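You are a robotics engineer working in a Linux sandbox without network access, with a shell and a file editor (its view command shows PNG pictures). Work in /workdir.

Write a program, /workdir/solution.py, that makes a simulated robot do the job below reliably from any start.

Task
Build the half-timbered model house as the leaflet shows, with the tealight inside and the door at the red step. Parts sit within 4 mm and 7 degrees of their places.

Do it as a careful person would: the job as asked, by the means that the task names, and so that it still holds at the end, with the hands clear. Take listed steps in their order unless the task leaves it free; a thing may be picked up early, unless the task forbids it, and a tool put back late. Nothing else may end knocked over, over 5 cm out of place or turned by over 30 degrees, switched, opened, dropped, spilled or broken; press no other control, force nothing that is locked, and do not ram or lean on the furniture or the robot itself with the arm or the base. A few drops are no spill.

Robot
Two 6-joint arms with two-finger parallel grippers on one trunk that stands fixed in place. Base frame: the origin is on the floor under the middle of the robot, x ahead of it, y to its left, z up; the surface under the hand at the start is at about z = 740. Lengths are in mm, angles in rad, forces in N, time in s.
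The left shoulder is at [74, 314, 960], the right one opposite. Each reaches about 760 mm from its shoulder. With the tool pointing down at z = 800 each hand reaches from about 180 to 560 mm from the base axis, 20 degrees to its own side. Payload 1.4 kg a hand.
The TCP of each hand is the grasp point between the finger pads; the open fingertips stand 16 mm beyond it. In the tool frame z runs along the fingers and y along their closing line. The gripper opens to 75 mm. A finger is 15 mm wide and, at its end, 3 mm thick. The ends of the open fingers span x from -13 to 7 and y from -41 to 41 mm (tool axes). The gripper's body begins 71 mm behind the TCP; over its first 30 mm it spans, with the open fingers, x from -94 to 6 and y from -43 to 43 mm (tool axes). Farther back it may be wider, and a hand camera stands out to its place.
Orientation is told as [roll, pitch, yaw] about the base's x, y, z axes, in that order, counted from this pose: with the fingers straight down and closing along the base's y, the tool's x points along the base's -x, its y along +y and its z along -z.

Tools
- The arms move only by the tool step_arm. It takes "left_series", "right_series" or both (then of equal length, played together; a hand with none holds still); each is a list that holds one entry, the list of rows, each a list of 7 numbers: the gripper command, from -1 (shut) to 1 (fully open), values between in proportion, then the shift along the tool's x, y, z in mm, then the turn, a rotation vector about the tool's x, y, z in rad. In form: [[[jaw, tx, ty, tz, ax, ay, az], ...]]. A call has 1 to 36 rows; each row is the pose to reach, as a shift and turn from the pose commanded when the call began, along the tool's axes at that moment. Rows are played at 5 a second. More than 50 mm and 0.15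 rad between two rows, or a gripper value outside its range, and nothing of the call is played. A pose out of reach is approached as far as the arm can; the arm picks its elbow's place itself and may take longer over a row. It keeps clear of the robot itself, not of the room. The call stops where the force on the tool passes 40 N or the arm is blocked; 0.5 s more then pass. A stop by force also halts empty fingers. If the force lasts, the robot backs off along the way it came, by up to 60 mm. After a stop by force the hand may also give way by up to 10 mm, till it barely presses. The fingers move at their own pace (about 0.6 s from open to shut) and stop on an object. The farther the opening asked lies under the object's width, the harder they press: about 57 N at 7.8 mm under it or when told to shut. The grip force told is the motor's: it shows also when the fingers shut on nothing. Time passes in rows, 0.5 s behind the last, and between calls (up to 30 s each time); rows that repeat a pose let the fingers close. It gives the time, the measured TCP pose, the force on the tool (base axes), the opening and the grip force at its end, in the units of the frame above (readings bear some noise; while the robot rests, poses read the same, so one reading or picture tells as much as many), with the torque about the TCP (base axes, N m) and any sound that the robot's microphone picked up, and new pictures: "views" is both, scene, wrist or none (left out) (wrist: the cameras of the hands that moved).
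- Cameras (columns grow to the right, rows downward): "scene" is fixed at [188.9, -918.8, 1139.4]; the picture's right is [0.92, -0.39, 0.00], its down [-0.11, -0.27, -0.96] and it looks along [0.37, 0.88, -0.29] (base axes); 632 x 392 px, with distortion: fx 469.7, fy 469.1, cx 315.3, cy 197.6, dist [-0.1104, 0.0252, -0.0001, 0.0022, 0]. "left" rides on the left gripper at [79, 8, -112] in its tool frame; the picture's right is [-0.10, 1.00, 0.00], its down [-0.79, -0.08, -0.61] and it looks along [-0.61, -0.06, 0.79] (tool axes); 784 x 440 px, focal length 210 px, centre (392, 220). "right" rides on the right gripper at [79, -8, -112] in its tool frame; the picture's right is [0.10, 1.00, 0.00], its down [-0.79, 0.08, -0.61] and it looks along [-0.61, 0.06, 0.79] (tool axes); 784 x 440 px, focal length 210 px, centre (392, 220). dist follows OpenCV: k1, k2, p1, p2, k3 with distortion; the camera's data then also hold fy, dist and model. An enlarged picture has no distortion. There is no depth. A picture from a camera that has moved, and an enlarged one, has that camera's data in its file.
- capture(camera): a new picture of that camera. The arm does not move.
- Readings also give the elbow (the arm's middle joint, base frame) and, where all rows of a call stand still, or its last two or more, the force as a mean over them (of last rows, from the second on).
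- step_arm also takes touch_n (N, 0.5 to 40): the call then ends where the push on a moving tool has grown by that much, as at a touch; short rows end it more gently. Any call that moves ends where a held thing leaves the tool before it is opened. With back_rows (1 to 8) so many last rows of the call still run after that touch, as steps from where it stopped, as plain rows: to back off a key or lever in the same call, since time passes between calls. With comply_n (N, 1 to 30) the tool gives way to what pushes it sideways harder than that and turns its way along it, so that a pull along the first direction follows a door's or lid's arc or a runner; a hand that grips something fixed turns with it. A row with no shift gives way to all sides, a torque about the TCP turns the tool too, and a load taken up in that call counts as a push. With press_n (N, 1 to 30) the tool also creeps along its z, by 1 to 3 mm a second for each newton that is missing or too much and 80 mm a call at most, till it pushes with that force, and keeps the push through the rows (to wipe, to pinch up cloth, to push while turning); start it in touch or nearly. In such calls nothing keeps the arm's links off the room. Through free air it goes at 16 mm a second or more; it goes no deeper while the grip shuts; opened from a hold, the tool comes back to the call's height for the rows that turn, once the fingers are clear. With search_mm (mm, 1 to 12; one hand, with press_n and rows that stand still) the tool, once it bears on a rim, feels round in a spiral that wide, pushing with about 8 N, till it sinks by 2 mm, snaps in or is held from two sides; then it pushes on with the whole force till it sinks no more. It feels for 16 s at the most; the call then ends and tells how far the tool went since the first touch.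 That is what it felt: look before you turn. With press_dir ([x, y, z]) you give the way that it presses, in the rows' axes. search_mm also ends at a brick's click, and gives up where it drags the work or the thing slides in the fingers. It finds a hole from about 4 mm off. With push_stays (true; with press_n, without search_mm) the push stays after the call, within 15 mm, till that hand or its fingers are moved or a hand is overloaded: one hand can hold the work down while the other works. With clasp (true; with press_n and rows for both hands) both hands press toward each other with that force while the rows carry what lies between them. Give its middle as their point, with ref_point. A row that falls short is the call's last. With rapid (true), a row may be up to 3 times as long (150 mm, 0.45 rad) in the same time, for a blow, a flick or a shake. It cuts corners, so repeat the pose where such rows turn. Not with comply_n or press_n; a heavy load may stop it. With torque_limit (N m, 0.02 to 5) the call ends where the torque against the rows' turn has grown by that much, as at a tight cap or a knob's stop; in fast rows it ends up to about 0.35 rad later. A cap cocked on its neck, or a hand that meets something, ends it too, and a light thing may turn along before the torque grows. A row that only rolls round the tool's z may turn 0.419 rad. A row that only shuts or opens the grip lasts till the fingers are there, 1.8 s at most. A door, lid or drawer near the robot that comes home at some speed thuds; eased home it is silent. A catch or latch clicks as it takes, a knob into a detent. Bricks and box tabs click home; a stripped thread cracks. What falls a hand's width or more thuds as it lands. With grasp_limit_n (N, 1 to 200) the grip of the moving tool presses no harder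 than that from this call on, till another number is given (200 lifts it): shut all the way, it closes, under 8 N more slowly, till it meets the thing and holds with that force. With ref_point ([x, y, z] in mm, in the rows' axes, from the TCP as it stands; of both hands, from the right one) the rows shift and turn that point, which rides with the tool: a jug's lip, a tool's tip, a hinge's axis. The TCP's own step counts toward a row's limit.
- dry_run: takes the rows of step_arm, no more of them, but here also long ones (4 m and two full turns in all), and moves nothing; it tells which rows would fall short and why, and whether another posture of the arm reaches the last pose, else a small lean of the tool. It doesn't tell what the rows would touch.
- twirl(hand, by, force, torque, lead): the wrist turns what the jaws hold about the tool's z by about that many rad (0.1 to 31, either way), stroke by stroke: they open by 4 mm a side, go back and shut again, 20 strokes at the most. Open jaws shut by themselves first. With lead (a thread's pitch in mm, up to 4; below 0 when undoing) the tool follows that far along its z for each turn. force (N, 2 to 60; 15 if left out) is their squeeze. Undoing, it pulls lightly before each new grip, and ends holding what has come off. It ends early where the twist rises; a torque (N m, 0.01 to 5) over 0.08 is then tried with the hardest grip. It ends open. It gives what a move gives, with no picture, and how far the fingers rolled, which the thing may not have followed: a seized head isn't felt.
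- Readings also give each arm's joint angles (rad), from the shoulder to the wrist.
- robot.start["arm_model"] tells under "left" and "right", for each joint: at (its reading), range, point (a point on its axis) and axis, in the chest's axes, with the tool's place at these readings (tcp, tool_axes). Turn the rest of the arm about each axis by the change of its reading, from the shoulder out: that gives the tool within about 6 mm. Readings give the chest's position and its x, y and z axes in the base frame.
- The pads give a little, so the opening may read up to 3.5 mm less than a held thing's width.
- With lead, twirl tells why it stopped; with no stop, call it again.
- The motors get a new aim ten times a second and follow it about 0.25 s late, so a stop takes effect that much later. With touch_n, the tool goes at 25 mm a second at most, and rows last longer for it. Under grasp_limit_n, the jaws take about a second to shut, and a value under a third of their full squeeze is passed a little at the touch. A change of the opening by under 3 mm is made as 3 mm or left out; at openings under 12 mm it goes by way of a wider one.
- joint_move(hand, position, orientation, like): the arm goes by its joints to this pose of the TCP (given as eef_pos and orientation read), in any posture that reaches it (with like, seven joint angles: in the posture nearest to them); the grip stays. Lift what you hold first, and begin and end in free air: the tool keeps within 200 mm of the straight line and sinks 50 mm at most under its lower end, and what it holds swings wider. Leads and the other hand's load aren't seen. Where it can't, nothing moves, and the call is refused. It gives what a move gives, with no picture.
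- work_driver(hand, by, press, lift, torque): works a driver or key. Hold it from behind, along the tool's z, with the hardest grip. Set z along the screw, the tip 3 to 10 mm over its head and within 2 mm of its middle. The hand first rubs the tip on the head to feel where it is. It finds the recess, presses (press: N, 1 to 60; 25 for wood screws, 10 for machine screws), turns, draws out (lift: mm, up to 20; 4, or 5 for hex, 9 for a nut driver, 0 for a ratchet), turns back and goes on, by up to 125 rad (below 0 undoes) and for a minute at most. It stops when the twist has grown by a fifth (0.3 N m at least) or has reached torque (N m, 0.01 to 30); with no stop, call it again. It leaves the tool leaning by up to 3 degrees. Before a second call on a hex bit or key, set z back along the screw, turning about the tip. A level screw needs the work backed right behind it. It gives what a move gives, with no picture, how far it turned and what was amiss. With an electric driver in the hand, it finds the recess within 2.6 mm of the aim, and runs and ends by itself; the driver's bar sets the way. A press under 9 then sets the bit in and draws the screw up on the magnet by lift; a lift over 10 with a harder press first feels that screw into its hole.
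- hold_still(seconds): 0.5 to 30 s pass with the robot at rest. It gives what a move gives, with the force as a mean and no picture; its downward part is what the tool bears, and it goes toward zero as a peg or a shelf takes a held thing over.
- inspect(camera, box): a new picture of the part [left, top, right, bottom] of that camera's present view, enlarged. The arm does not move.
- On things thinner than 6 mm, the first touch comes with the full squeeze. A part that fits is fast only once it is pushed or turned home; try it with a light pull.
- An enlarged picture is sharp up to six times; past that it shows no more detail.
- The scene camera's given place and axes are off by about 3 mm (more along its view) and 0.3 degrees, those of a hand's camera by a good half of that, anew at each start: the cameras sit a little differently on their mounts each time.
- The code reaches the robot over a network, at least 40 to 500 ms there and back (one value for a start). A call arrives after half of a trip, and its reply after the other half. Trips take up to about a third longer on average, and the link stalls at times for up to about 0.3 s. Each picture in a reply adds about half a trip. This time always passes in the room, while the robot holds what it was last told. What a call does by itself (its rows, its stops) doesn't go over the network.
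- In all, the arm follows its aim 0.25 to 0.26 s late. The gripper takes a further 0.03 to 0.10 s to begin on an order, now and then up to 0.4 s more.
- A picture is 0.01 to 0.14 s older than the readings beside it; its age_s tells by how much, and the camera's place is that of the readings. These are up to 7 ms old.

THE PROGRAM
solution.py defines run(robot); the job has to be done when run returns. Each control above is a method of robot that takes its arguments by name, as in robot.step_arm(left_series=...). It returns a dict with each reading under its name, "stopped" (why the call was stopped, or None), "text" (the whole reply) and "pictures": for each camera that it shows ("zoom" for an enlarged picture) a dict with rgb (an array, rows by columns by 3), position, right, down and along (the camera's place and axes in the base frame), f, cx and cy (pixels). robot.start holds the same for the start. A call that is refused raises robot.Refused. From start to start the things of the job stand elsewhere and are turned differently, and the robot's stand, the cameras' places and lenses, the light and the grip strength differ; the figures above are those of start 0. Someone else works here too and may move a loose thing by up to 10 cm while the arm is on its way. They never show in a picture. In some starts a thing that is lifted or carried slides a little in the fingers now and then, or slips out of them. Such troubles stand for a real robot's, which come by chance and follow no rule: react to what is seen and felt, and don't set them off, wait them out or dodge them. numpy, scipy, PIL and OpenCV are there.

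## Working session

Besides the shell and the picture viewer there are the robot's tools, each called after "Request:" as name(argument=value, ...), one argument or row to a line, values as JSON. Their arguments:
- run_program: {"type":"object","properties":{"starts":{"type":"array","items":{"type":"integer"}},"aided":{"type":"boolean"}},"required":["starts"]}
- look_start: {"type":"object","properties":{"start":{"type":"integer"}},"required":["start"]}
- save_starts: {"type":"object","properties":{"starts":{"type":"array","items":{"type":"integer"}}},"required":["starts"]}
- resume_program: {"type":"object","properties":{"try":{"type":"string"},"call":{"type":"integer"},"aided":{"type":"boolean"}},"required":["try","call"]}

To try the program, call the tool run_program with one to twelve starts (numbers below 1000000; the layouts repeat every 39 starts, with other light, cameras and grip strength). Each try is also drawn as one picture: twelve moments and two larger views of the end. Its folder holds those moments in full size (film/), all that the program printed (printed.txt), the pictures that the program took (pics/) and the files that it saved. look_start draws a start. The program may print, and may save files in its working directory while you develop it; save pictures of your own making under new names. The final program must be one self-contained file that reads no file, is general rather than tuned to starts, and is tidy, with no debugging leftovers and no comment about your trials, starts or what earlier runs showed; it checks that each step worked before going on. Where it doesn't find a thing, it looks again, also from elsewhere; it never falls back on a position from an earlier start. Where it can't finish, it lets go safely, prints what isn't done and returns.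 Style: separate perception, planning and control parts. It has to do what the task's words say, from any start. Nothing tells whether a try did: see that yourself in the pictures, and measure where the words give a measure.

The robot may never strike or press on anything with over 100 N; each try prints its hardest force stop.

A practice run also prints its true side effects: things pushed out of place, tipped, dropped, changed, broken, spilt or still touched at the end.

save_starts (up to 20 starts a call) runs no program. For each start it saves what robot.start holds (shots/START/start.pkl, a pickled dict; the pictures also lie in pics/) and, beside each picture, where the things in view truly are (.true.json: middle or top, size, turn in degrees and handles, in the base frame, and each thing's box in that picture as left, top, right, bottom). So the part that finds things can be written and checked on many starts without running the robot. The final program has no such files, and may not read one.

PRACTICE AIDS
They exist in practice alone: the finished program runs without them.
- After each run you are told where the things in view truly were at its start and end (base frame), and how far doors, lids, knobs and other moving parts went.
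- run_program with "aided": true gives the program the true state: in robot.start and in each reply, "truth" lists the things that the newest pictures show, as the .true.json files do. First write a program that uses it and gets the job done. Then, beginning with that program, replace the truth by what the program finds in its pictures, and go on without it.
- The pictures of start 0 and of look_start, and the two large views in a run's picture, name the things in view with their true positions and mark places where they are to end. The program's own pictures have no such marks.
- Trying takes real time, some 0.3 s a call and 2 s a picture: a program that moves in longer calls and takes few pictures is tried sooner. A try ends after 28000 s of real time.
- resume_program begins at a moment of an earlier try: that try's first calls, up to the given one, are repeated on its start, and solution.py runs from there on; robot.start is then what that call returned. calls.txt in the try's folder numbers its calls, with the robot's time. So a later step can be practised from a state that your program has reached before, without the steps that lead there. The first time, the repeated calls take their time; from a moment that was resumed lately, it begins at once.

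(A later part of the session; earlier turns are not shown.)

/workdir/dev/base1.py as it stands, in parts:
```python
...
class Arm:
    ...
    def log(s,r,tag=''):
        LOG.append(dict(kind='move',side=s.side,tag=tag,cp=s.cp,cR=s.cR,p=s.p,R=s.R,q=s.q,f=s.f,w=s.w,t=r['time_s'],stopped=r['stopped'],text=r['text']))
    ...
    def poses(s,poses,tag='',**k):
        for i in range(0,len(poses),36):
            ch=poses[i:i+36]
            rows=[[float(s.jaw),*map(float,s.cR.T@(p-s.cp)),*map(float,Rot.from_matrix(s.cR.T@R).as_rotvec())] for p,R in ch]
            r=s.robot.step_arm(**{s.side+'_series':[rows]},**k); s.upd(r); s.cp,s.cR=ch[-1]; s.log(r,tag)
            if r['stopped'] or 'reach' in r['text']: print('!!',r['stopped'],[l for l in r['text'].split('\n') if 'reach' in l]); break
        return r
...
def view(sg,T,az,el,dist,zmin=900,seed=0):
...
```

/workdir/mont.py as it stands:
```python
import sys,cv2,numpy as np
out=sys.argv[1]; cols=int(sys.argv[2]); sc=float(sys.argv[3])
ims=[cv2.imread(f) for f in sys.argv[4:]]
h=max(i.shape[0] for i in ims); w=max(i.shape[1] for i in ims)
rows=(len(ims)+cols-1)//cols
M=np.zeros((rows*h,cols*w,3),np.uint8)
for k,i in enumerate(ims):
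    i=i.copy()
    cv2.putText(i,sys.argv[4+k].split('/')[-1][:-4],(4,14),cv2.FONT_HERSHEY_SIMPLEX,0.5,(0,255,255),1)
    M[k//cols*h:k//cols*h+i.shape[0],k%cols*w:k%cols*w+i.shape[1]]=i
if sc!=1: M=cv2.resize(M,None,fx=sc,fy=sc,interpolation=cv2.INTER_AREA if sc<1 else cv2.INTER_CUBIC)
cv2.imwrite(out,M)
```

View /workdir/v/m.png

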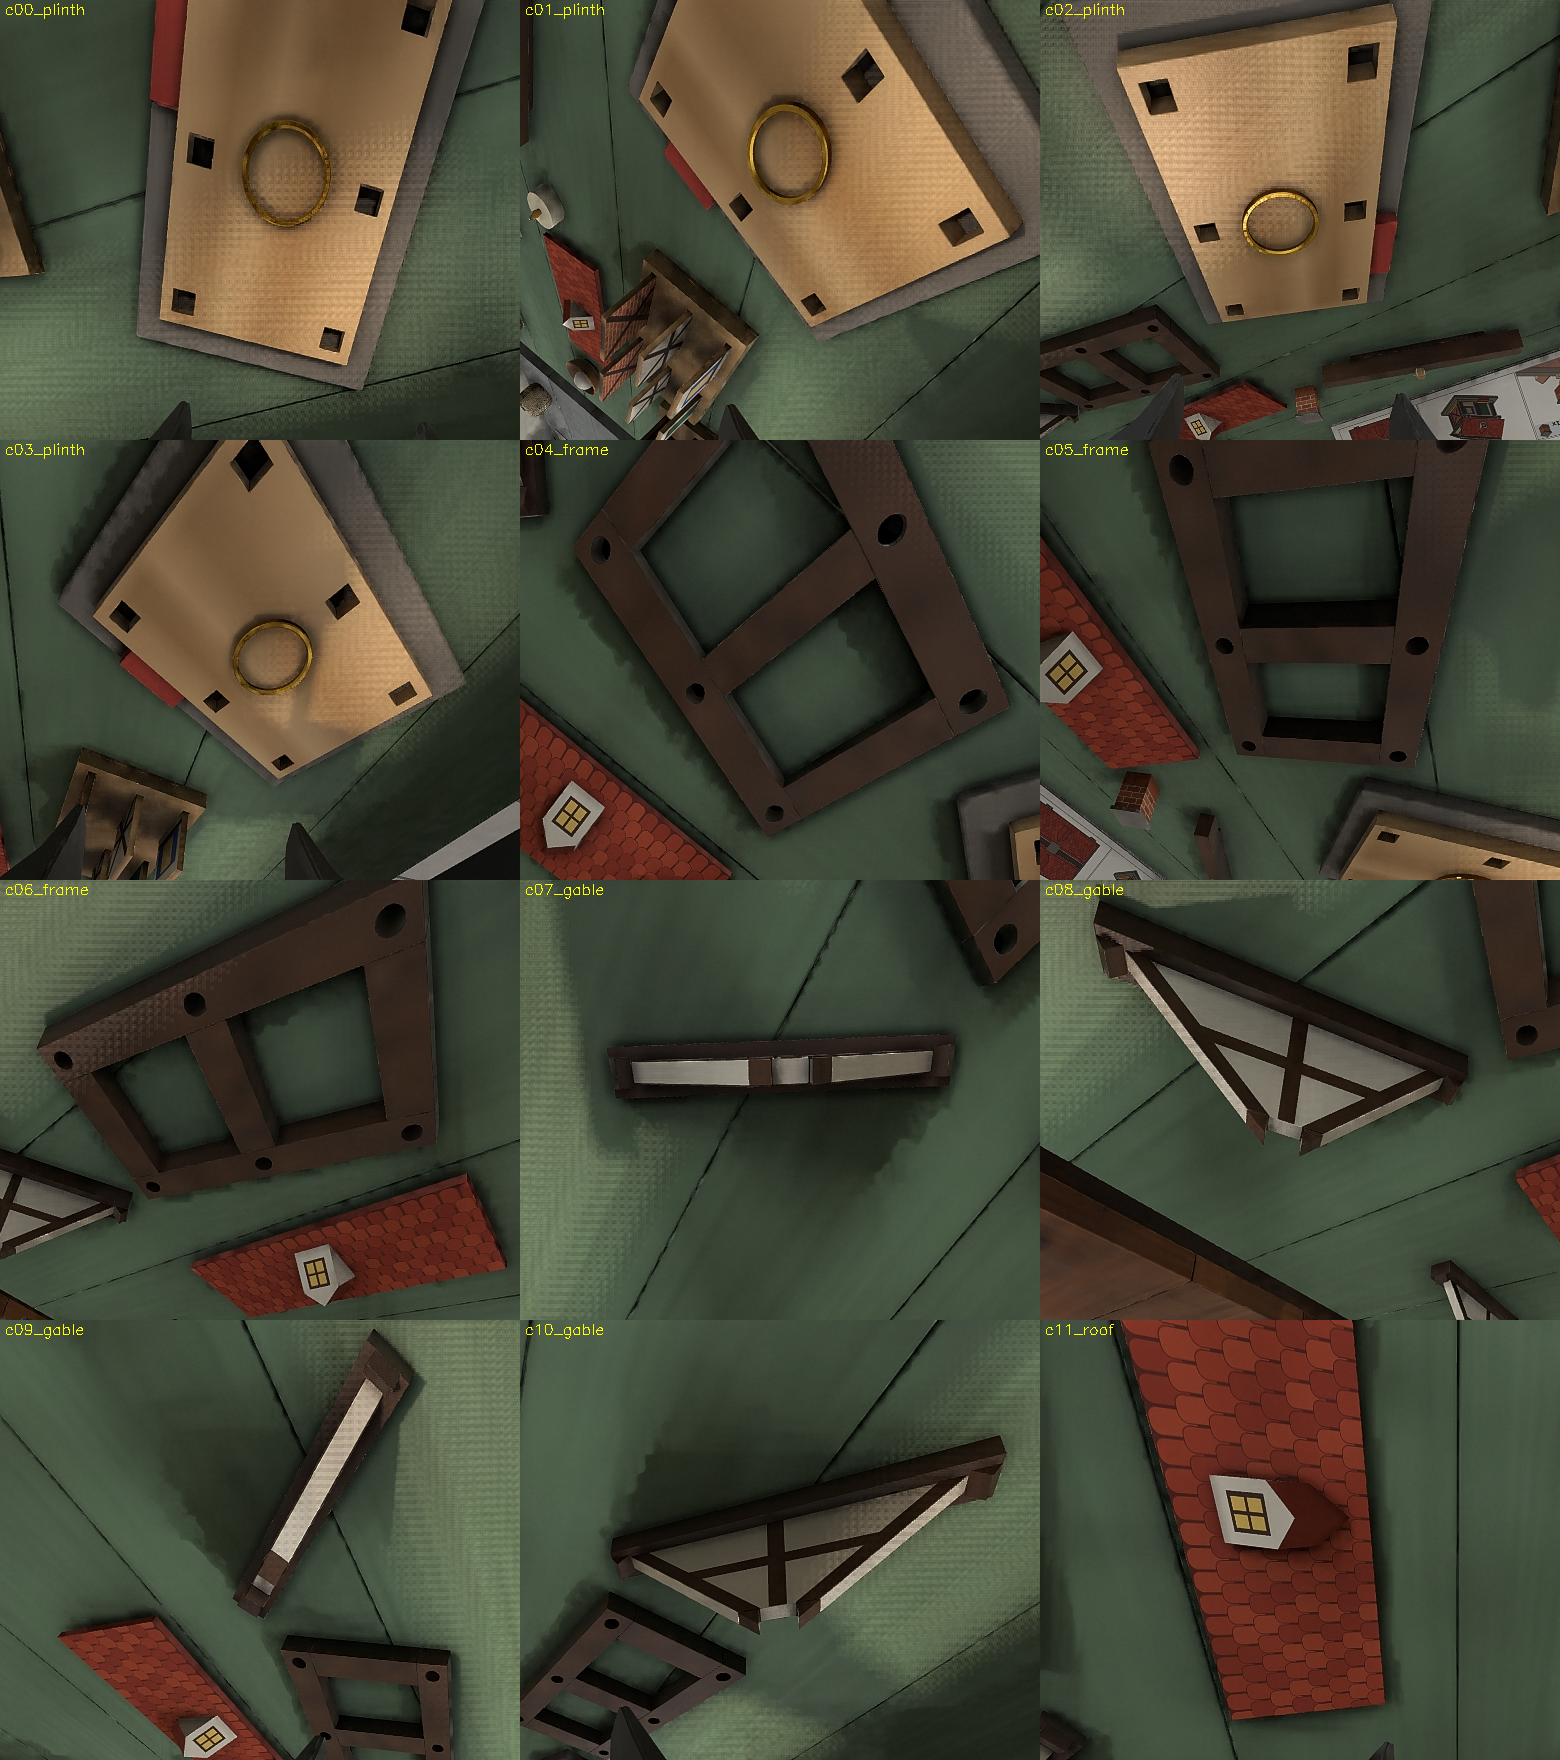

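View /workdir/v/m2.png

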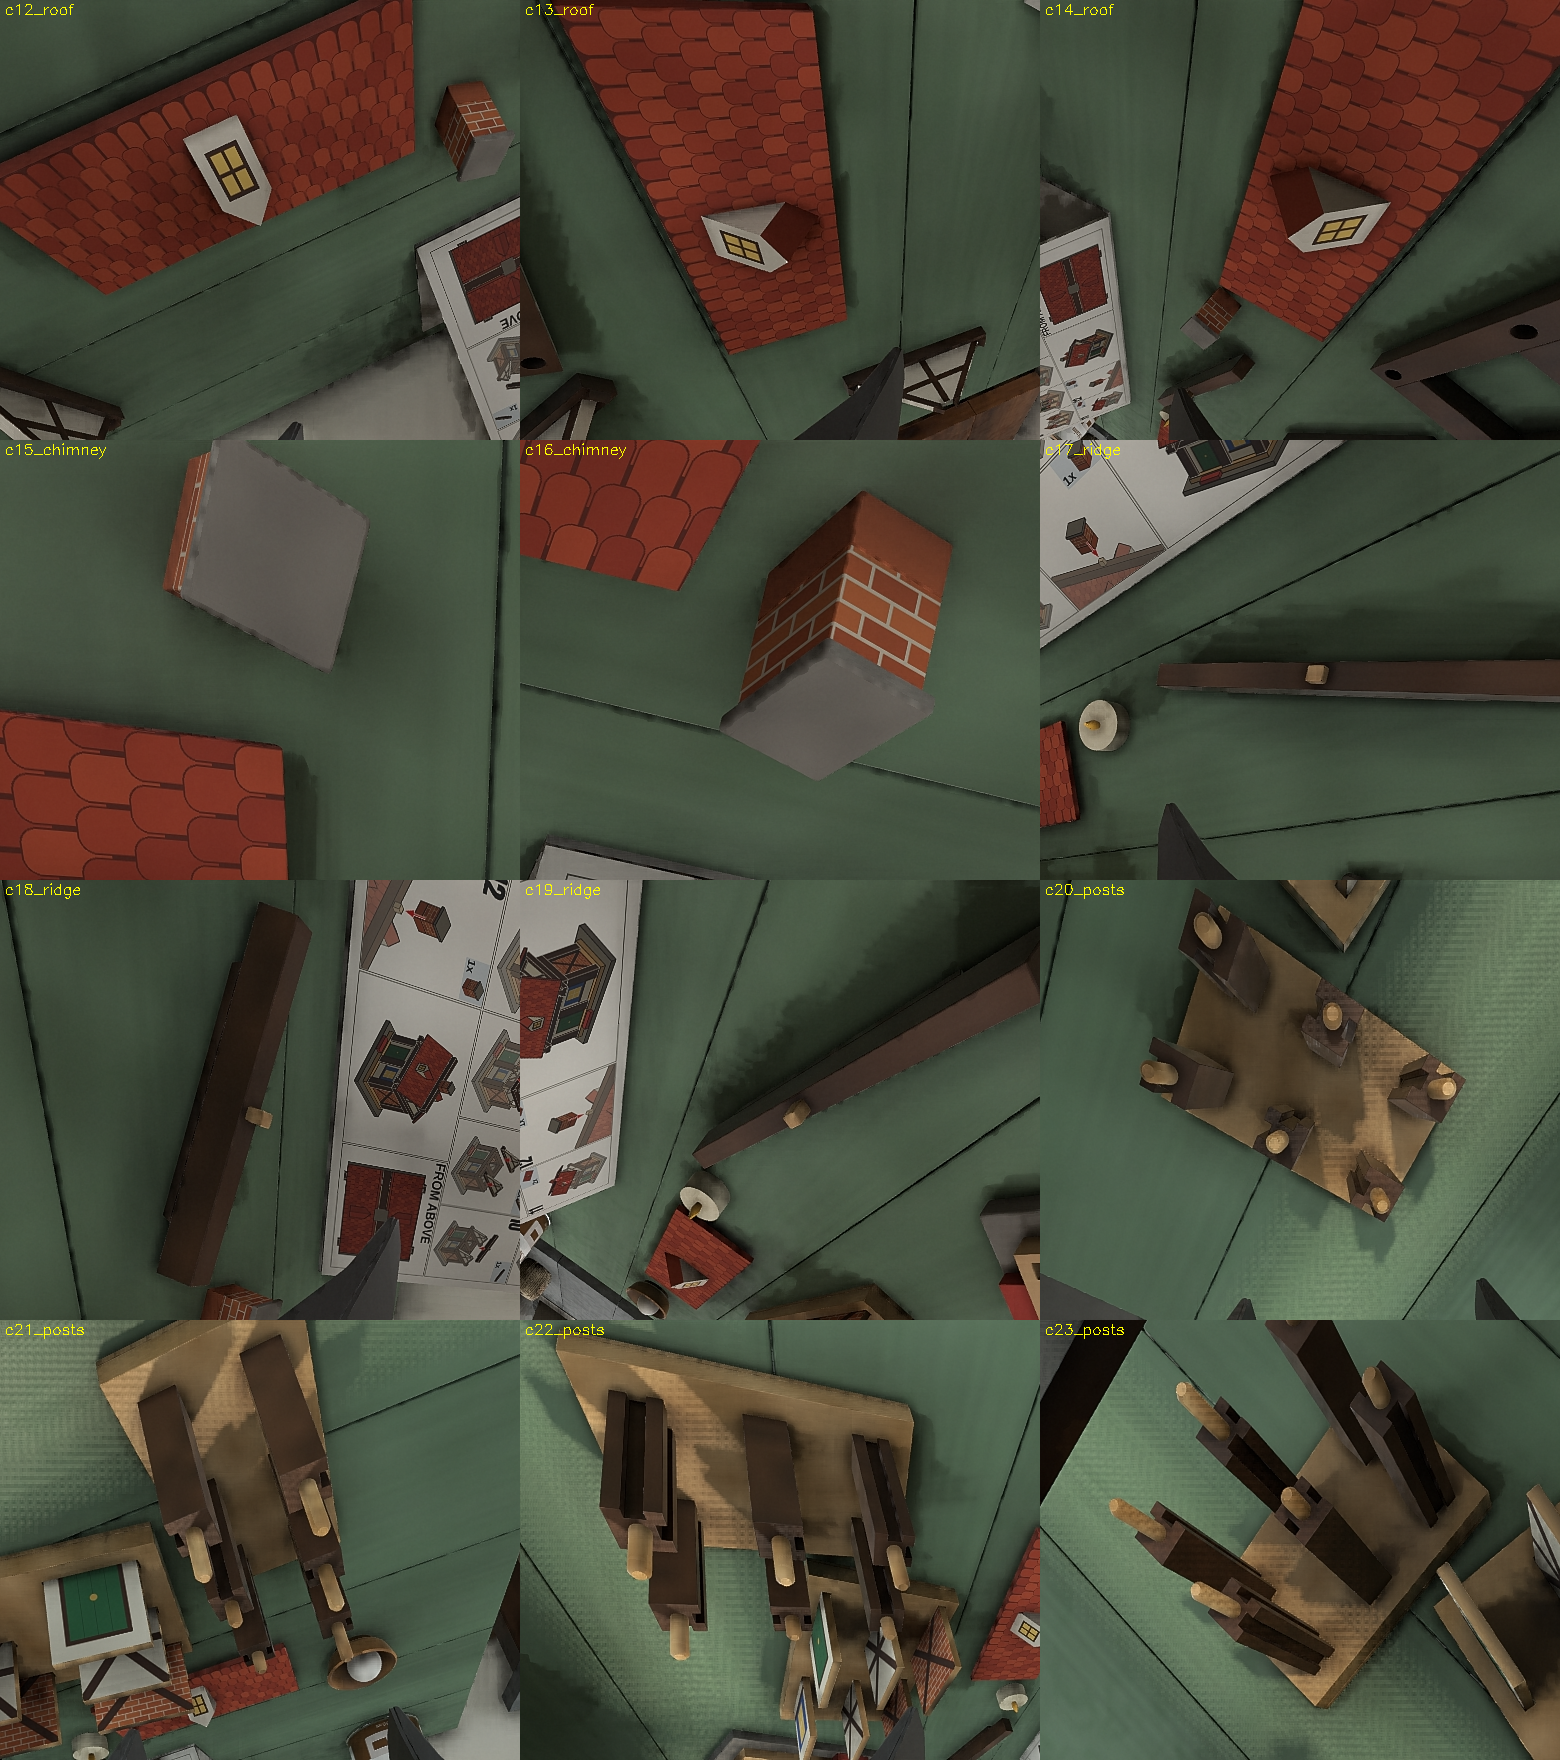

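View /workdir/v/m3.png

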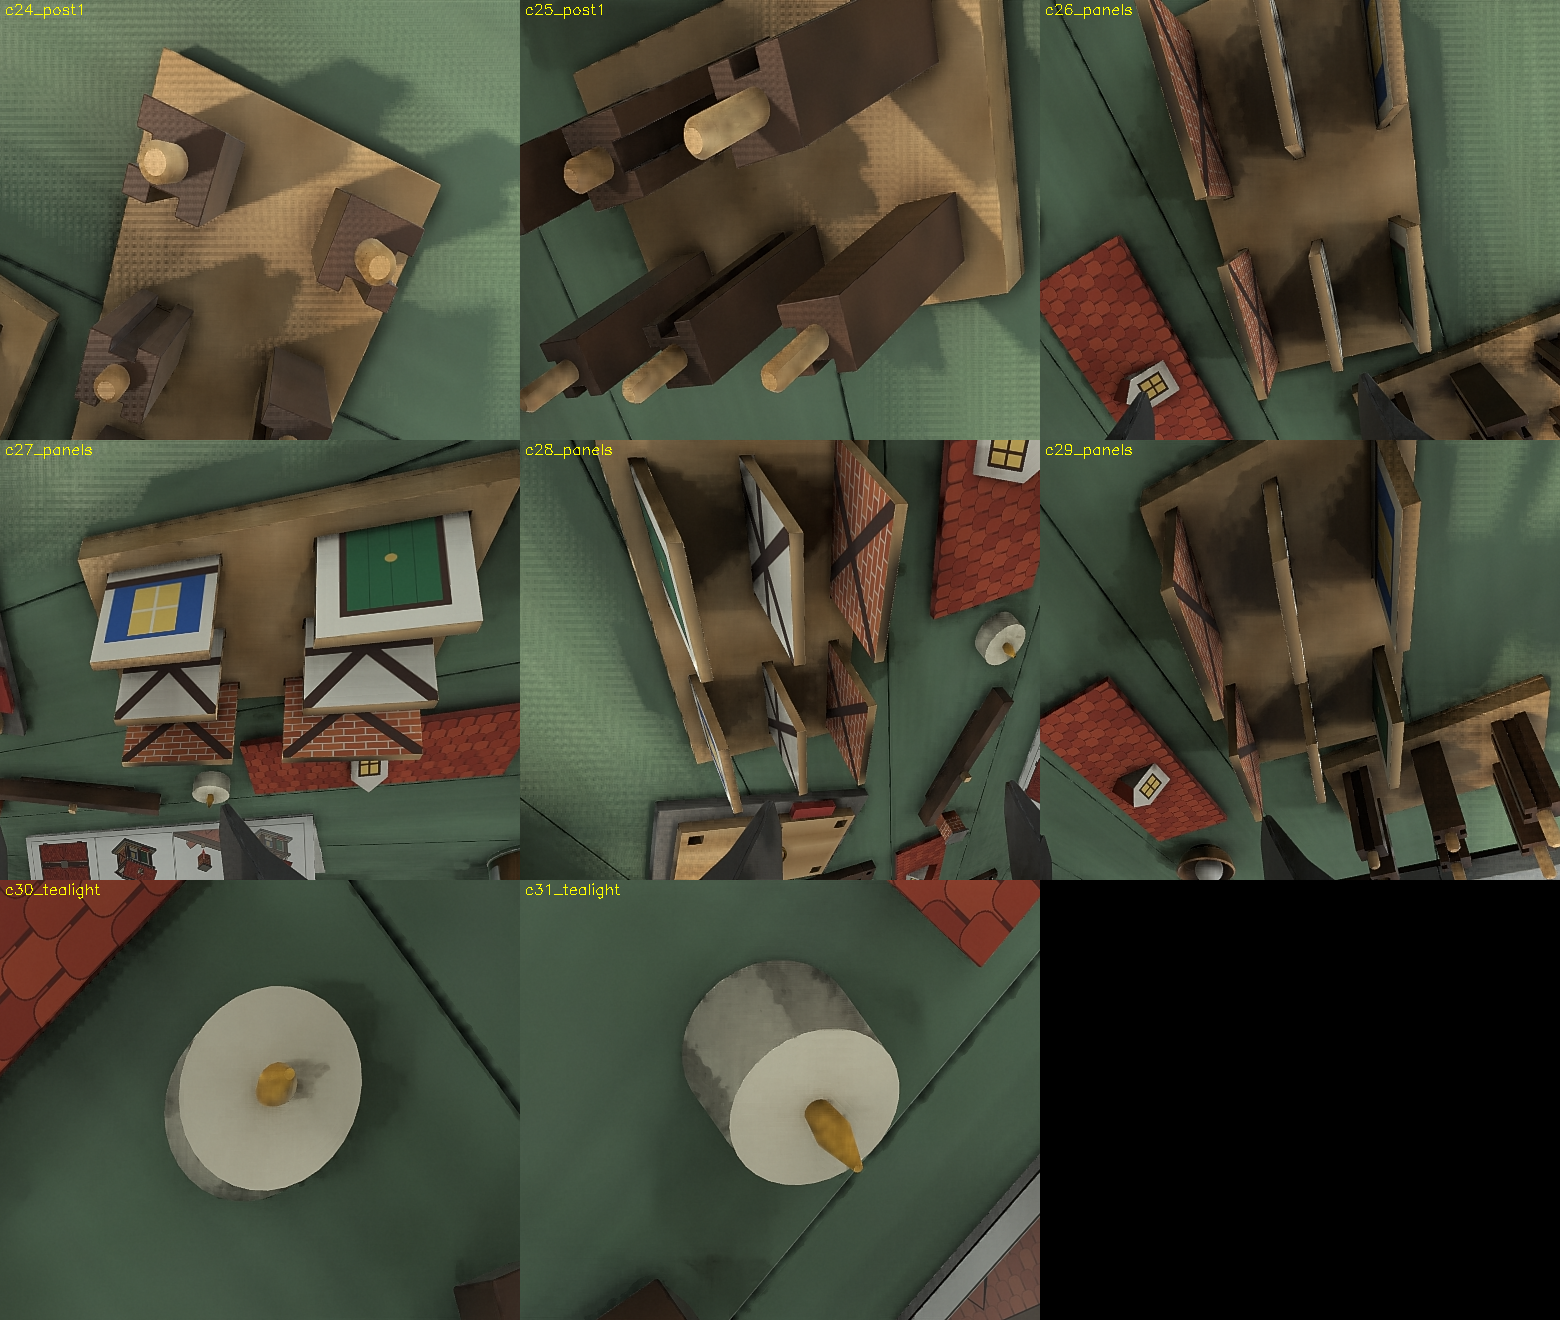

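```bash
mkdir -p /workdir/src; cd /workdir
cat > src/10_geometry.py <<'E'
# ======================================================================
# Geometry: poses are 4 x 4 matrices, lengths mm, angles rad
# ======================================================================

DEG = np.pi / 180
UP = np.array([0.0, 0.0, 1.0])


def rot_x(a):
    c, s = np.cos(a), np.sin(a)
    return np.array([[1, 0, 0], [0, c, -s], [0, s, c]])


def rot_y(a):
    c, s = np.cos(a), np.sin(a)
    return np.array([[c, 0, s], [0, 1, 0], [-s, 0, c]])


def rot_z(a):
    c, s = np.cos(a), np.sin(a)
    return np.array([[c, -s, 0], [s, c, 0], [0, 0, 1]])


def rot_exp(vector):
    return cv2.Rodrigues(np.array(vector, float))[0]


def rot_log(matrix):
    return Rotation.from_matrix(matrix).as_rotvec()


def pose(position=(0, 0, 0), rotation=None):
    out = np.eye(4)
    out[:3, 3] = position
    if rotation is not None:
        out[:3, :3] = rotation
    return out


def flat_pose(x, y, z, yaw):
    return pose((x, y, z), rot_z(yaw))


def inverse(t):
    return pose(-t[:3, :3].T @ t[:3, 3], t[:3, :3].T)


def apply(t, points):
    return np.asarray(points, float) @ t[:3, :3].T + t[:3, 3]


def shifted(t, offset):
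    return pose(t[:3, 3] + offset, t[:3, :3])


def twist_pose(twist):
    """The pose of a small motion given as shift and rotation vector."""
    return pose(twist[:3], rot_exp(twist[3:]))


def pose_twist(t):
    return np.r_[t[:3, 3], rot_log(t[:3, :3])]


def blend(a, b, share):
    turn = rot_exp(share * rot_log(a[:3, :3].T @ b[:3, :3]))
    return pose(a[:3, 3] + share * (b[:3, 3] - a[:3, 3]), a[:3, :3] @ turn)


def gap(a, b):
    """Distance and angle between two poses."""
    cos = (np.trace(a[:3, :3].T @ b[:3, :3]) - 1) / 2
    return np.linalg.norm(a[:3, 3] - b[:3, 3]), np.arccos(np.clip(cos, -1, 1))


def skew(v):
    return np.array([[0, -v[2], v[1]], [v[2], 0, -v[0]], [-v[1], v[0], 0]])


def adjoint(t):
    """Takes a twist in the frame t to the frame that t is given in."""
    out = np.zeros((6, 6))
    out[:3, :3] = out[3:, 3:] = t[:3, :3]
    out[:3, 3:] = skew(t[:3, 3]) @ t[:3, :3]
    return out


def yaw_of(t):
    return np.arctan2(t[1, 0] - t[0, 1], t[0, 0] + t[1, 1])


def wrap(angle, period=2 * np.pi):
    return (angle + period / 2) % period - period / 2


def unit(v):
    return v / np.maximum(np.linalg.norm(v, axis=-1, keepdims=True), 1e-12)


def spread(*deviations):
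    """A diagonal covariance."""
    return np.diag(np.square(np.hstack(deviations).astype(float)))


class Solid:
    """A convex body spanned between two outlines with equally many corners."""

    def __init__(self, lower, upper, colour):
        n = len(lower)
        self.corners = np.vstack([lower, upper]).astype(float)
        self.colour = colour
        faces = [list(range(n)), list(range(n, 2 * n))]
        faces += [[i, (i + 1) % n, n + (i + 1) % n, n + i] for i in range(n)]
        middle = self.corners.mean(0)
        planes = []
        for face in faces:
            ring = self.corners[face] - self.corners[face].mean(0)
            normal = unit(np.cross(ring, np.roll(ring, -1, 0)).sum(0))
            normal *= np.sign(normal @ (self.corners[face].mean(0) - middle))
            planes.append(np.r_[normal, (self.corners[face] @ normal).max()])
        self.planes = np.array(planes)
        self.edges = []  # two corners and the two faces that meet there
        for i in range(n):
            j = (i + 1) % n
            self.edges += [(i, j, 0, 2 + i), (n + i, n + j, 1, 2 + i), (j, n + j, 2 + i, 2 + j)]


def prism(outline, low, high, colour, axis=2):
    """An outline in the other two axes, drawn out along one axis."""
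    outline = np.array(outline, float)
    return Solid(np.insert(outline, axis, low, 1), np.insert(outline, axis, high, 1), colour)


def rectangle(x0, x1, y0, y1):
    return [(x0, y0), (x1, y0), (x1, y1), (x0, y1)]


def circle(radius, x=0.0, y=0.0, sides=16):
    angles = np.arange(sides) * 2 * np.pi / sides
    radius = radius * (1 + (np.pi / sides) ** 2 / 3)
    return np.c_[x + radius * np.cos(angles), y + radius * np.sin(angles)]


def block(x0, x1, y0, y1, z0, z1, colour):
    return prism(rectangle(x0, x1, y0, y1), z0, z1, colour)


def taper(lower, upper, z0, z1, colour):
    return Solid(np.insert(np.array(lower, float), 2, z0, 1),
                 np.insert(np.array(upper, float), 2, z1, 1), colour)


class Shape:
    """A union of solids, with points along the edges that a camera can see on it."""

    def __init__(self, solids):
        self.solids = solids
        self.planes = np.vstack([s.planes for s in solids])
        counts = [len(s.planes) for s in solids]
        self.first = np.r_[0, np.cumsum(counts)[:-1]]
        self.colours = np.array([s.colour for s in solids])
        self.corners = np.vstack([s.corners for s in solids])
        self.low, self.high = self.corners.min(0), self.corners.max(0)
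        self.middle = (self.low + self.high) / 2
        self.radius = np.linalg.norm(self.corners - self.middle, axis=1).max()

    def depths(self, points):
        """How far each point lies outside each solid (a lower bound; below 0 inside)."""
        heights = points @ self.planes[:, :3].T - self.planes[:, 3]
        return np.maximum.reduceat(heights, self.first, axis=1)

    def cast(self, origin, rays):
        """Where rays first meet the shape, in ray lengths, and the colour there."""
        slope = (rays @ self.planes[:, :3].T).astype(np.float32)
        slope[np.abs(slope) < 1e-9] = 1e-9
        reach = (self.planes[:, 3] - self.planes[:, :3] @ origin).astype(np.float32) / slope
        enter = np.maximum.reduceat(np.where(slope < 0, reach, -np.inf), self.first, axis=1)
        leave = np.minimum.reduceat(np.where(slope > 0, reach, np.inf), self.first, axis=1)
        enter[(enter > leave) | (enter < 0)] = np.inf
        nearest = enter.argmin(1)
        return enter[np.arange(len(rays)), nearest], self.colours[nearest]

    @functools.cached_property
    def outline(self):
        """Edge points: place, direction, the normals beside them, length and corner numbers."""
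        rows, base = [], 0
        for solid in self.solids:
            for a, b, left, right in solid.edges:
                span = solid.corners[b] - solid.corners[a]
                length = np.linalg.norm(span)
                if length < 0.5:
                    continue
                count = max(1, int(length / 0.8))
                for share in (np.arange(count) + 0.5) / count:
                    rows.append(np.r_[solid.corners[a] + share * span, span / length,
                                      solid.planes[left, :3], solid.planes[right, :3],
                                      length / count, base + a, base + b, share])
            base += len(solid.corners)
        rows = np.array(rows)
        across = np.cross(rows[:, 3:6], rows[:, 6:9])
        buried = np.ones(len(rows), bool)
        for angle in (np.arange(8) + 0.5) * np.pi / 4:
            probe = rows[:, :3] + 0.2 * (np.cos(angle) * rows[:, 6:9] + np.sin(angle) * across)
            buried &= self.depths(probe).min(1) < 0
        rows = rows[~buried]
        _, single = np.unique(np.round(rows[:, :3] / 0.25 + 0.137), axis=0, return_index=True)
        return rows[np.sort(single)]
E
cat > src/00_head.py <<'E'
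"""Builds the half-timbered model house with two camera-guided arms."""

import functools
import itertools

import cv2
import numpy as np
from scipy.spatial.transform import Rotation

E
cat > /tmp/col.py <<'E'
import cv2,numpy as np
def c(f,x,y,n):
    im=cv2.imread(f'v/{f}.png')[...,::-1]; print(n,im[y-2:y+3,x-2:x+3].reshape(-1,3).mean(0).round())
c('c00_plinth',300,60,'board');c('c00_plinth',150,200,'stone');c('c00_plinth',165,50,'step');c('c00_plinth',480,300,'table');c('c00_plinth',60,100,'table');c('c00_plinth',244,175,'ring');c('c00_plinth',202,152,'hole')
c('c04_frame',270,160,'timber');c('c04_frame',370,90,'hole');c('c08_gable',200,140,'plaster');c('c07_gable',170,192,'plaster');c('c11_roof',220,100,'tile');c('c11_roof',280,200,'dormer roof');c('c11_roof',245,197,'dormer')
c('c15_chimney',270,120,'cap');c('c16_chimney',370,100,'brick');c('c24_post1',155,160,'peg');c('c24_post1',190,150,'post');c('c24_post1',280,150,'rack');c('c27_panels',390,140,'door');c('c27_panels',120,170,'blue');c('c27_panels',145,155,'yellow');c('c31_tealight',260,200,'wax');c('c31_tealight',315,250,'flame');c('c28_panels',360,70,'brickp');c('c28_panels',278,150,'edge')
E
python3 /tmp/col.py; python3 mont.py v/m.png 2 1 v/p00*.png v/p02*.png v/p07*.png v/p08*.png
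```

```text
board [116.  89.  61.]
stone [80. 75. 69.]
step [107.  40.  34.]
table [72. 84. 64.]
table [61. 74. 57.]
ring [72. 48.  9.]
hole [10.  8.  7.]
timber [55. 39. 31.]
hole [2. 2. 1.]
plaster [107. 103.  91.]
plaster [135. 130. 117.]
tile [101.  40.  30.]
dormer roof [59. 23. 15.]
dormer [150. 143. 131.]
cap [91. 86. 79.]
brick [102.  56.  37.]
peg [218. 181. 129.]
post [56. 44. 35.]
rack [128. 104.  73.]
door [40. 80. 55.]
blue [ 38.  67. 117.]
yellow [157. 137.  71.]
wax [171. 168. 145.]
flame [140. 105.  39.]
brickp [93. 61. 47.]
edge [122. 100.  70.]
```

```bash
cd /workdir; cat > src/30_vision.py <<'E'
# ======================================================================
# Perception: fitting a known shape to the edges in a picture
# ======================================================================

LOG_COLOURS = np.log(np.array(list(COLOURS.values()), float) + 10)


class Picture:
    """A pinhole picture; pixel coordinates count from the middle of the first pixel."""

    def __init__(self, data):
        self.rgb = np.ascontiguousarray(data["rgb"])
        self.f = float(data["f"])
        self.centre = np.array([data["cx"], data["cy"]]) - 0.5
        self.size = np.array(self.rgb.shape[1::-1])
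        axes = np.c_[data["right"], data["down"], data["along"]]
        self.told = pose(data["position"], Rotation.from_matrix(axes).as_matrix())
        self.logs = cv2.GaussianBlur(np.log(self.rgb.astype(np.float32) + 10), (0, 0), 0.7)

    def project(self, points):
        return self.f * points[..., :2] / np.maximum(points[..., 2:], 1e-3) + self.centre

    def rays(self, pixels):
        return np.c_[(pixels - self.centre) / self.f, np.ones(len(pixels))]

    def shows(self, pixels, margin=3):
        return ((pixels > margin) & (pixels < self.size - 1 - margin)).all(-1)


def sample(image, pixels):
    grid = np.ascontiguousarray(pixels, np.float32)
    return cv2.remap(image, grid, None, cv2.INTER_LINEAR, borderMode=cv2.BORDER_REPLICATE)


def cast_scene(scene, rays):
    """Depth and colour along camera rays, for shapes posed in the camera's frame."""
    depth = np.full(len(rays), np.inf)
    colour = np.full(len(rays), UNKNOWN)
    ways = unit(rays)
    for shape, place in scene:
        middle = apply(place, shape.middle)
        near = np.flatnonzero(middle @ middle - np.maximum(ways @ middle, 0) ** 2 < shape.radius ** 2)
        if len(near):
            reach, hit = shape.cast(inverse(place)[:3, 3], rays[near] @ place[:3, :3])
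            first = reach < depth[near]
            depth[near[first]], colour[near[first]] = reach[first], hit[first]
    return depth, colour


class Edges:
    """The edge points of a shape that a picture should show, and what it shows beside them."""

    def __init__(self, picture, shape, place, others, count=500):
        rows = shape.outline
        sight = rows[:, :3] - inverse(place)[:3, 3]
        left, right = (sight * rows[:, 6:9]).sum(1) < 0, (sight * rows[:, 9:12]).sum(1) < 0
        sharp = (rows[:, 6:9] * rows[:, 9:12]).sum(1) < 0.85
        points = apply(place, rows[:, :3])
        keep = np.where(sharp, left | right, left ^ right) & (points[:, 2] > 25)
        keep &= picture.shows(picture.project(points))
        rows, points = rows[keep], points[keep]
        pixels = picture.project(points)
        along = picture.project(points + rows[:, 3:6] @ place[:3, :3].T * 0.1) - pixels
        lengths = np.linalg.norm(along, axis=1) * 10 * rows[:, 12]
        self.pitch = max(3.0, lengths.sum() / (2 * count))
        keep = np.diff(np.floor(np.r_[0, np.cumsum(lengths)] / self.pitch)) > 0
        rows, points, pixels, along = rows[keep], points[keep], pixels[keep], unit(along[keep])
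        normals = np.c_[-along[:, 1], along[:, 0]]

        beside = np.vstack([pixels, pixels - 1.5 * normals, pixels + 1.5 * normals])
        depth, colour = cast_scene([(shape, place)] + others, picture.rays(beside))
        depth, colour = depth.reshape(3, -1), colour.reshape(3, -1)
        bend = np.abs(points[:, 2] / depth[1] + points[:, 2] / depth[2] - 2) * picture.f
        keep = (depth[0] > points[:, 2] - 0.4) & ((colour[1] != colour[2]) | (bend > 0.3))
        keep &= (colour[1:] != HAND).all(0)

        self.picture = picture
        self.rows, self.pixels, self.normals = rows[keep], pixels[keep], normals[keep]
        self.colours = colour[1:, keep]
        self.contrast = LOG_COLOURS[self.colours[1]] - LOG_COLOURS[self.colours[0]]
        self.contrast[(self.colours == UNKNOWN).any(0)] = 0
        points = points[keep]
        self.gradient = picture.f / points[:, 2:] * np.c_[
            self.normals, -(self.normals * points[:, :2]).sum(1) / points[:, 2]] @ place[:3, :3]
        self.jacobian = np.c_[self.gradient, np.cross(self.rows[:, :3], self.gradient)]
        self.trust = np.clip(np.linalg.norm(self.contrast, axis=1) / 0.6, 0.35, 1.0)

    def evidence(self, reach):
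        """How much the picture looks like each edge, from -reach to reach pixels across it."""
        steps = np.arange(-reach - 2, reach + 3)
        line = self.pixels[:, None] + steps[:, None] * self.normals[:, None]
        along = np.c_[self.normals[:, 1], -self.normals[:, 0]][:, None]
        profile = sum(sample(self.picture.logs, line + k * along) for k in (-2.4, -1.2, 0, 1.2, 2.4))
        change = (profile[:, 2:] - profile[:, :-2]) / 5
        change = (change[:, :-2] + 2 * change[:, 1:-1] + change[:, 2:]) / 3

        # Shade changes brightness but not hue, so the two are judged apart.
        bright = change.mean(2)
        hue = change - bright[..., None]
        want_bright = self.contrast.mean(1)
        want_hue = self.contrast - want_bright[:, None]
        hue_size = np.linalg.norm(want_hue, axis=1)[:, None]
        hue_match = np.einsum("nkc,nc->nk", hue, unit(want_hue))
        sure = np.clip(np.abs(want_bright) / 0.6, 0, 1)[:, None]
        signed = bright * np.sign(want_bright)[:, None]
        strength = np.maximum(signed, -signed * (1 - sure))
        by_hue = np.clip(hue_size / 0.25, 0, 1)
        strength = np.maximum(strength * (1 - 0.6 * by_hue) + 2.5 * by_hue * hue_match, 0)
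        strength *= self.picture.shows(line[:, 2:-2], 1)
        return strength


def find_peaks(strength, most=4):
    """The strongest local maxima of each row: sub-pixel offsets from its middle, and merits."""
    a, b, c = strength[:, :-2], strength[:, 1:-1], strength[:, 2:]
    height = np.where((b > a) & (b >= c), b, 0)
    order = np.argsort(-height, axis=1)[:, :most]
    a, b, c, height = (np.take_along_axis(v, order, 1) for v in (a, b, c, height))
    offset = order + 1 - strength.shape[1] // 2 + 0.5 * (a - c) / np.minimum(a - 2 * b + c, -1e-6)
    merit = height ** 2 / (height ** 2 + 0.07 ** 2) * np.sqrt(height / (height[:, :1] + 1e-6))
    return np.where(height > 0, offset, 1e3), merit


def search_twist(edges, covariance, mean, rng):
    """The small motion that lays the most edges on the picture's, by a narrowing random search."""
    root = np.linalg.cholesky(covariance + 1e-12 * np.eye(6))
    sway = np.linalg.norm(edges.jacobian @ root, axis=1)
    reach = int(np.clip(3 * np.percentile(sway, 90) + 4, 6, 90))
    strength = edges.evidence(reach)
    crest = strength >= cv2.dilate(strength, np.ones((1, 5), np.uint8))
    merit = np.where(crest, strength ** 2 / (strength ** 2 + 0.1 ** 2), 0) * edges.trust[:, None]
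    pick = np.arange(0, len(merit), max(1, len(merit) // 220))
    merit, effect, start = merit[pick], edges.jacobian[pick] @ root, edges.jacobian[pick] @ mean
    sizes, axes = np.linalg.eigh(effect.T @ effect / len(pick))
    steps = np.arange(merit.shape[1])
    tries = rng.normal(size=(2500, 6)) * 1.15
    tries[0] = 0
    blur = max(1.2, np.median(sway) / 3.5)
    while True:
        field = np.zeros((len(merit), len(steps) + 2))
        for k in range(-int(2.5 * blur), int(2.5 * blur) + 1):
            moved = merit[:, np.clip(steps + k, 0, len(steps) - 1)]
            field[:, 1:-1] = np.maximum(field[:, 1:-1], moved * np.exp(-0.5 * (k / blur) ** 2))
        for _ in range(2):
            at = np.clip(np.rint(tries @ effect.T + start).astype(int) + reach + 1, 0, len(steps) + 1)
            score = field[np.arange(len(pick)), at].mean(1) - 0.004 * (tries ** 2).sum(1)
            best = tries[np.argsort(-score)[:60]]
            jitter = np.minimum(0.6 * blur / np.sqrt(np.maximum(sizes, 1e-9)), 0.45)
            tries = np.vstack([best, np.repeat(best, 14, 0) + rng.normal(size=(840, 6)) * jitter @ axes.T])
        if blur <= 1.2:
            return mean + root @ best[0]
        blur = max(1.2, blur / 1.8)


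class Fit:
    """A shape's pose in the camera's frame, with what the edges alone tell of it."""

    def __init__(self, place, edges=None, information=None, pull=None, quality=0.0):
        self.place, self.edges, self.quality = place, edges, quality
        self.information, self.pull = information, pull  # for a twist in the shape's frame
        self.count = 0 if edges is None else len(edges.pixels)


def fit_shape(picture, shape, guess, covariance, others, carried=(), seed=0, start=None):
    """Refines a guessed pose. Others may hide the shape; carried ones move along with it."""
    rng = np.random.default_rng(seed)
    prior = np.linalg.inv(covariance + np.diag([1e-6] * 3 + [1e-10] * 3))
    place = guess if start is None else start

    def edges_here():
        return Edges(picture, shape, place, [(s, place @ t) for s, t in carried] + list(others))

    for stage in range(2 if start is None else 0):
        edges = edges_here()
        if len(edges.pixels) < 12:
            return Fit(guess)
        room = covariance
        if stage:
            room = np.linalg.inv(prior + edges.jacobian.T @ edges.jacobian / len(edges.pixels) / 12)
        place = place @ twist_pose(search_twist(edges, room, np.zeros(6), rng))

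    for widths in ((2.5, 1.8, 1.3), (1.3, 1.0, 0.8), (0.8, 0.8, 0.8)):
        edges = edges_here()
        if len(edges.pixels) < 12:
            return Fit(guess)
        offsets, merits = find_peaks(edges.evidence(7))
        drift = pose_twist(inverse(guess) @ place)
        twist = np.zeros(6)
        for width in widths:
            miss = offsets - (edges.jacobian @ twist)[:, None]
            odds = merits * np.exp(-0.5 * (miss / width) ** 2)
            share = odds / (odds.sum(1, keepdims=True) + 0.12)
            weight = edges.trust * min(1.0, edges.pitch / 12) / max(0.5, width * 0.6) ** 2
            information = edges.jacobian.T @ (edges.jacobian * (weight * share.sum(1))[:, None])
            pull = edges.jacobian.T @ (weight * (share * offsets).sum(1))
            twist = np.linalg.solve(information + prior, pull - prior @ drift)
        place = place @ twist_pose(twist)
    edges.miss, edges.match = (share * miss).sum(1) / (share.sum(1) + 1e-9), share.sum(1)
    found = (merits * np.exp(-0.5 * (miss / 1.2) ** 2)).max(1)
    quality = float(found @ edges.trust / edges.trust.sum())
    return Fit(place, edges, information, pull - information @ twist, quality)
E
cat > dev/models.py <<'E'
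COLOURS = {
    "unknown": (0, 0, 0), "hand": (30, 30, 30), "table": (70, 86, 64), "wood": (150, 115, 76),
    "stone": (82, 77, 71), "red": (108, 40, 31), "brass": (110, 78, 20), "dark": (14, 11, 9),
    "timber": (52, 37, 29), "plaster": (135, 130, 118), "brick": (104, 62, 45),
    "green": (40, 80, 55), "blue": (38, 67, 117), "yellow": (157, 137, 71),
}
UNKNOWN, HAND, TABLE, WOOD, STONE, RED, BRASS, DARK, TIMBER, PLASTER, BRICK, GREEN, BLUE, YELLOW = range(14)
PAR={}
def param(**d):
    def deco(f):
        PAR[f.__name__]=d
        return lambda **k: Shape(f(**{**PAR[f.__name__],**k}))
    return deco
SOCK=[(x,y) for x in(-75,0,75) for y in (-45,45)]
@param(sx=105,sy=75,sz=12,bx=85,by=55,bz=24,h=5.6,px=75,py=45,s0=-57,s1=-18,sy1=73,stz=20,ro=24,ri=21,rz=28)
def plinth(sx,sy,sz,bx,by,bz,h,px,py,s0,s1,sy1,stz,ro,ri,rz):
    S=[block(-sx,sx,-sy,sy,0,sz,STONE),block(-bx,bx,-by,by,sz,bz,WOOD),block(s0,s1,-sy1,-by,sz,stz,RED)]
    S+=[block(x-h,x+h,y-h,y+h,bz-.3,bz+.02,DARK) for x in(-px,0,px) for y in(-py,py)]
    o,i=circle(ro,sides=20),circle(ri,sides=20)
    S+=[prism([o[k-1],o[k],i[k],i[k-1]],bz,rz,BRASS) for k in range(20)]
    return S
@param(X=85,Y=55,H=15,ix=65,iy=35,m=10,r=4.6,px=75,py=45)
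def frame(X,Y,H,ix,iy,m,r,px,py):
    S=[block(-X,X,iy,Y,0,H,TIMBER),block(-X,X,-Y,-iy,0,H,TIMBER)]+[block(a,b,-iy,iy,0,H,TIMBER) for a,b in((-X,-ix),(-m,m),(ix,X))]
    return S+[prism(circle(r,x,y),H-.3,H+.02,DARK) for x in(-px,0,px) for y in(-py,py)]
@param(X=10,Y=80,H=12,t=5,y0=72,y1=9,z1=64,hy=17,hz=74,hz2=66,s0=70,s1=76,sz=20,s2=80,sz2=16)
def gable(X,Y,H,t,y0,y1,z1,hy,hz,hz2,s0,s1,sz,s2,sz2):
    S=[block(-X,X,-Y,Y,0,H,TIMBER),prism([(-y0,H),(y0,H),(y1,z1),(-y1,z1)],-t,t,PLASTER,0)]
    return S
E
cat > dev/lib.py <<'E'
import sys,pickle
np_=__import__('numpy'); np_.set_printoptions(suppress=True,linewidth=180,precision=3)
for f in ('src/00_head.py','src/10_geometry.py','dev/models.py','src/30_vision.py'): exec(compile(open('/workdir/'+f).read(),f,'exec'))
TABLE_SHAPE=Shape([block(-2000,2000,-2000,2000,-30,0,TABLE)])
def draw(pic,fit,sc=1,im=None):
    if im is None: im=cv2.resize(pic.rgb[...,::-1],None,fx=sc,fy=sc,interpolation=cv2.INTER_CUBIC); im=(255*(im/255.)**0.7).astype(np.uint8)
    e=fit.edges if hasattr(fit,'edges') else fit
    if e is None: return im
    m=getattr(e,'match',np.ones(len(e.pixels)))
    for p,k in zip(e.pixels,m):
        cv2.circle(im,tuple(int(v) for v in np.rint(((p+.5)*sc-.5)*8)),6,(0,255,0) if k>.5 else (255,0,255),-1,cv2.LINE_AA,3)
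    return im
def tile(ims,cols,out='v/m.png'):
    h=max(i.shape[0] for i in ims); w=max(i.shape[1] for i in ims)
    M=np.zeros((-(-len(ims)//cols)*h,cols*w,3),np.uint8)
    for k,i in enumerate(ims): M[k//cols*h:k//cols*h+i.shape[0],k%cols*w:k%cols*w+i.shape[1]]=i
    cv2.imwrite('/workdir/'+out,M)
E
cat > /tmp/t.py <<'E'
exec(open('dev/lib.py').read())
import time
L=[l for l in pickle.load(open('runs/007_start0/log.pkl','rb')) if l['kind']=='pic']
OB={'plinth':(plinth(),flat_pose(392,59,740,152*DEG)),'frame':(frame(),flat_pose(444,-175,740,-105*DEG)),'gable':(gable(),flat_pose(415,-346,740,125*DEG))}
ims=[]
for l in L[:11]:
    pic=Picture(l['pic']); sh,T=OB[l['tag']]; W=inverse(pic.told); g=W@T
    A=adjoint(inverse(g)); C=A@spread([6]*3,[2.5*DEG]*3)@A.T
    t=time.time(); f=fit_shape(pic,sh,g,C,[],carried=[(TABLE_SHAPE,np.eye(4))])
    cam=T@inverse(f.place); tool=pose(l['p'],l['R']); tt=cam@W@tool
    print(l['tag'],round(f.quality,2),f.count,round(time.time()-t,2),(tt[:3,3]-l['p']).round(1),(rot_log(tt[:3,:3]@l['R'].T)/DEG).round(2),l['q'])
    ims.append(draw(pic,f))
tile([ims[i] for i in (0,1,2,4,5,8)],2)
E
python3 /tmp/t.py
```

```text
plinth 0.42 905 0.43 [-3.5  7.8 -7.5] [ 1.94 -2.73  0.99] [ 1.112  0.653  1.23   1.264  1.709 -1.67 ]
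plinth 0.37 912 0.19 [ 0.2 11.3  3.3] [-0.07 -0.85  1.39] [ 1.016  0.14   2.138  0.012  1.833 -0.714]
plinth 0.45 928 0.2 [ 0.5  8.1 -4.9] [ 1.15 -2.34  1.05] [1.033 0.784 0.972 1.372 2.1   1.745]
plinth 0.42 930 0.23 [ 4.4  5.5 -8.1] [1.87 0.29 1.16] [ 0.674  0.949  0.654  1.354  1.211 -1.033]
frame 0.83 857 0.3 [-4.9  6.9  1. ] [-0.51 -3.14  1.18] [ 0.403  0.965  0.648  1.449  1.913 -0.063]
frame 0.83 827 0.2 [-3.4  0.1  6.3] [-1.28 -3.23  0.29] [ 0.054 -0.003  2.196  0.337  1.133 -0.803]
frame 0.73 834 0.2 [-1.3  7.2  0.5] [ 0.49 -3.09  1.11] [0.597 0.611 1.29  1.408 2.192 1.456]
gable 0.64 506 0.16 [ 1.3 -4.1 -1.3] [-1.9  -1.74  1.41] [-0.374  0.712  1.119  1.377  1.496  0.737]
gable 0.54 744 0.14 [-15.4  16.8  -1. ] [-4.73 -6.39  1.39] [0.269 0.072 1.99  0.682 2.089 0.831]
gable 0.62 637 0.12 [  4.8 -10.    5.7] [-0.3  -0.83  1.31] [-0.248 -0.122  2.166  0.997  1.18  -1.431]
gable 0.54 750 0.16 [  4.1 -25.  -14.5] [ 5.66 -0.01 -0.49] [-0.276  0.826  0.901  1.454  1.042 -1.892]
```

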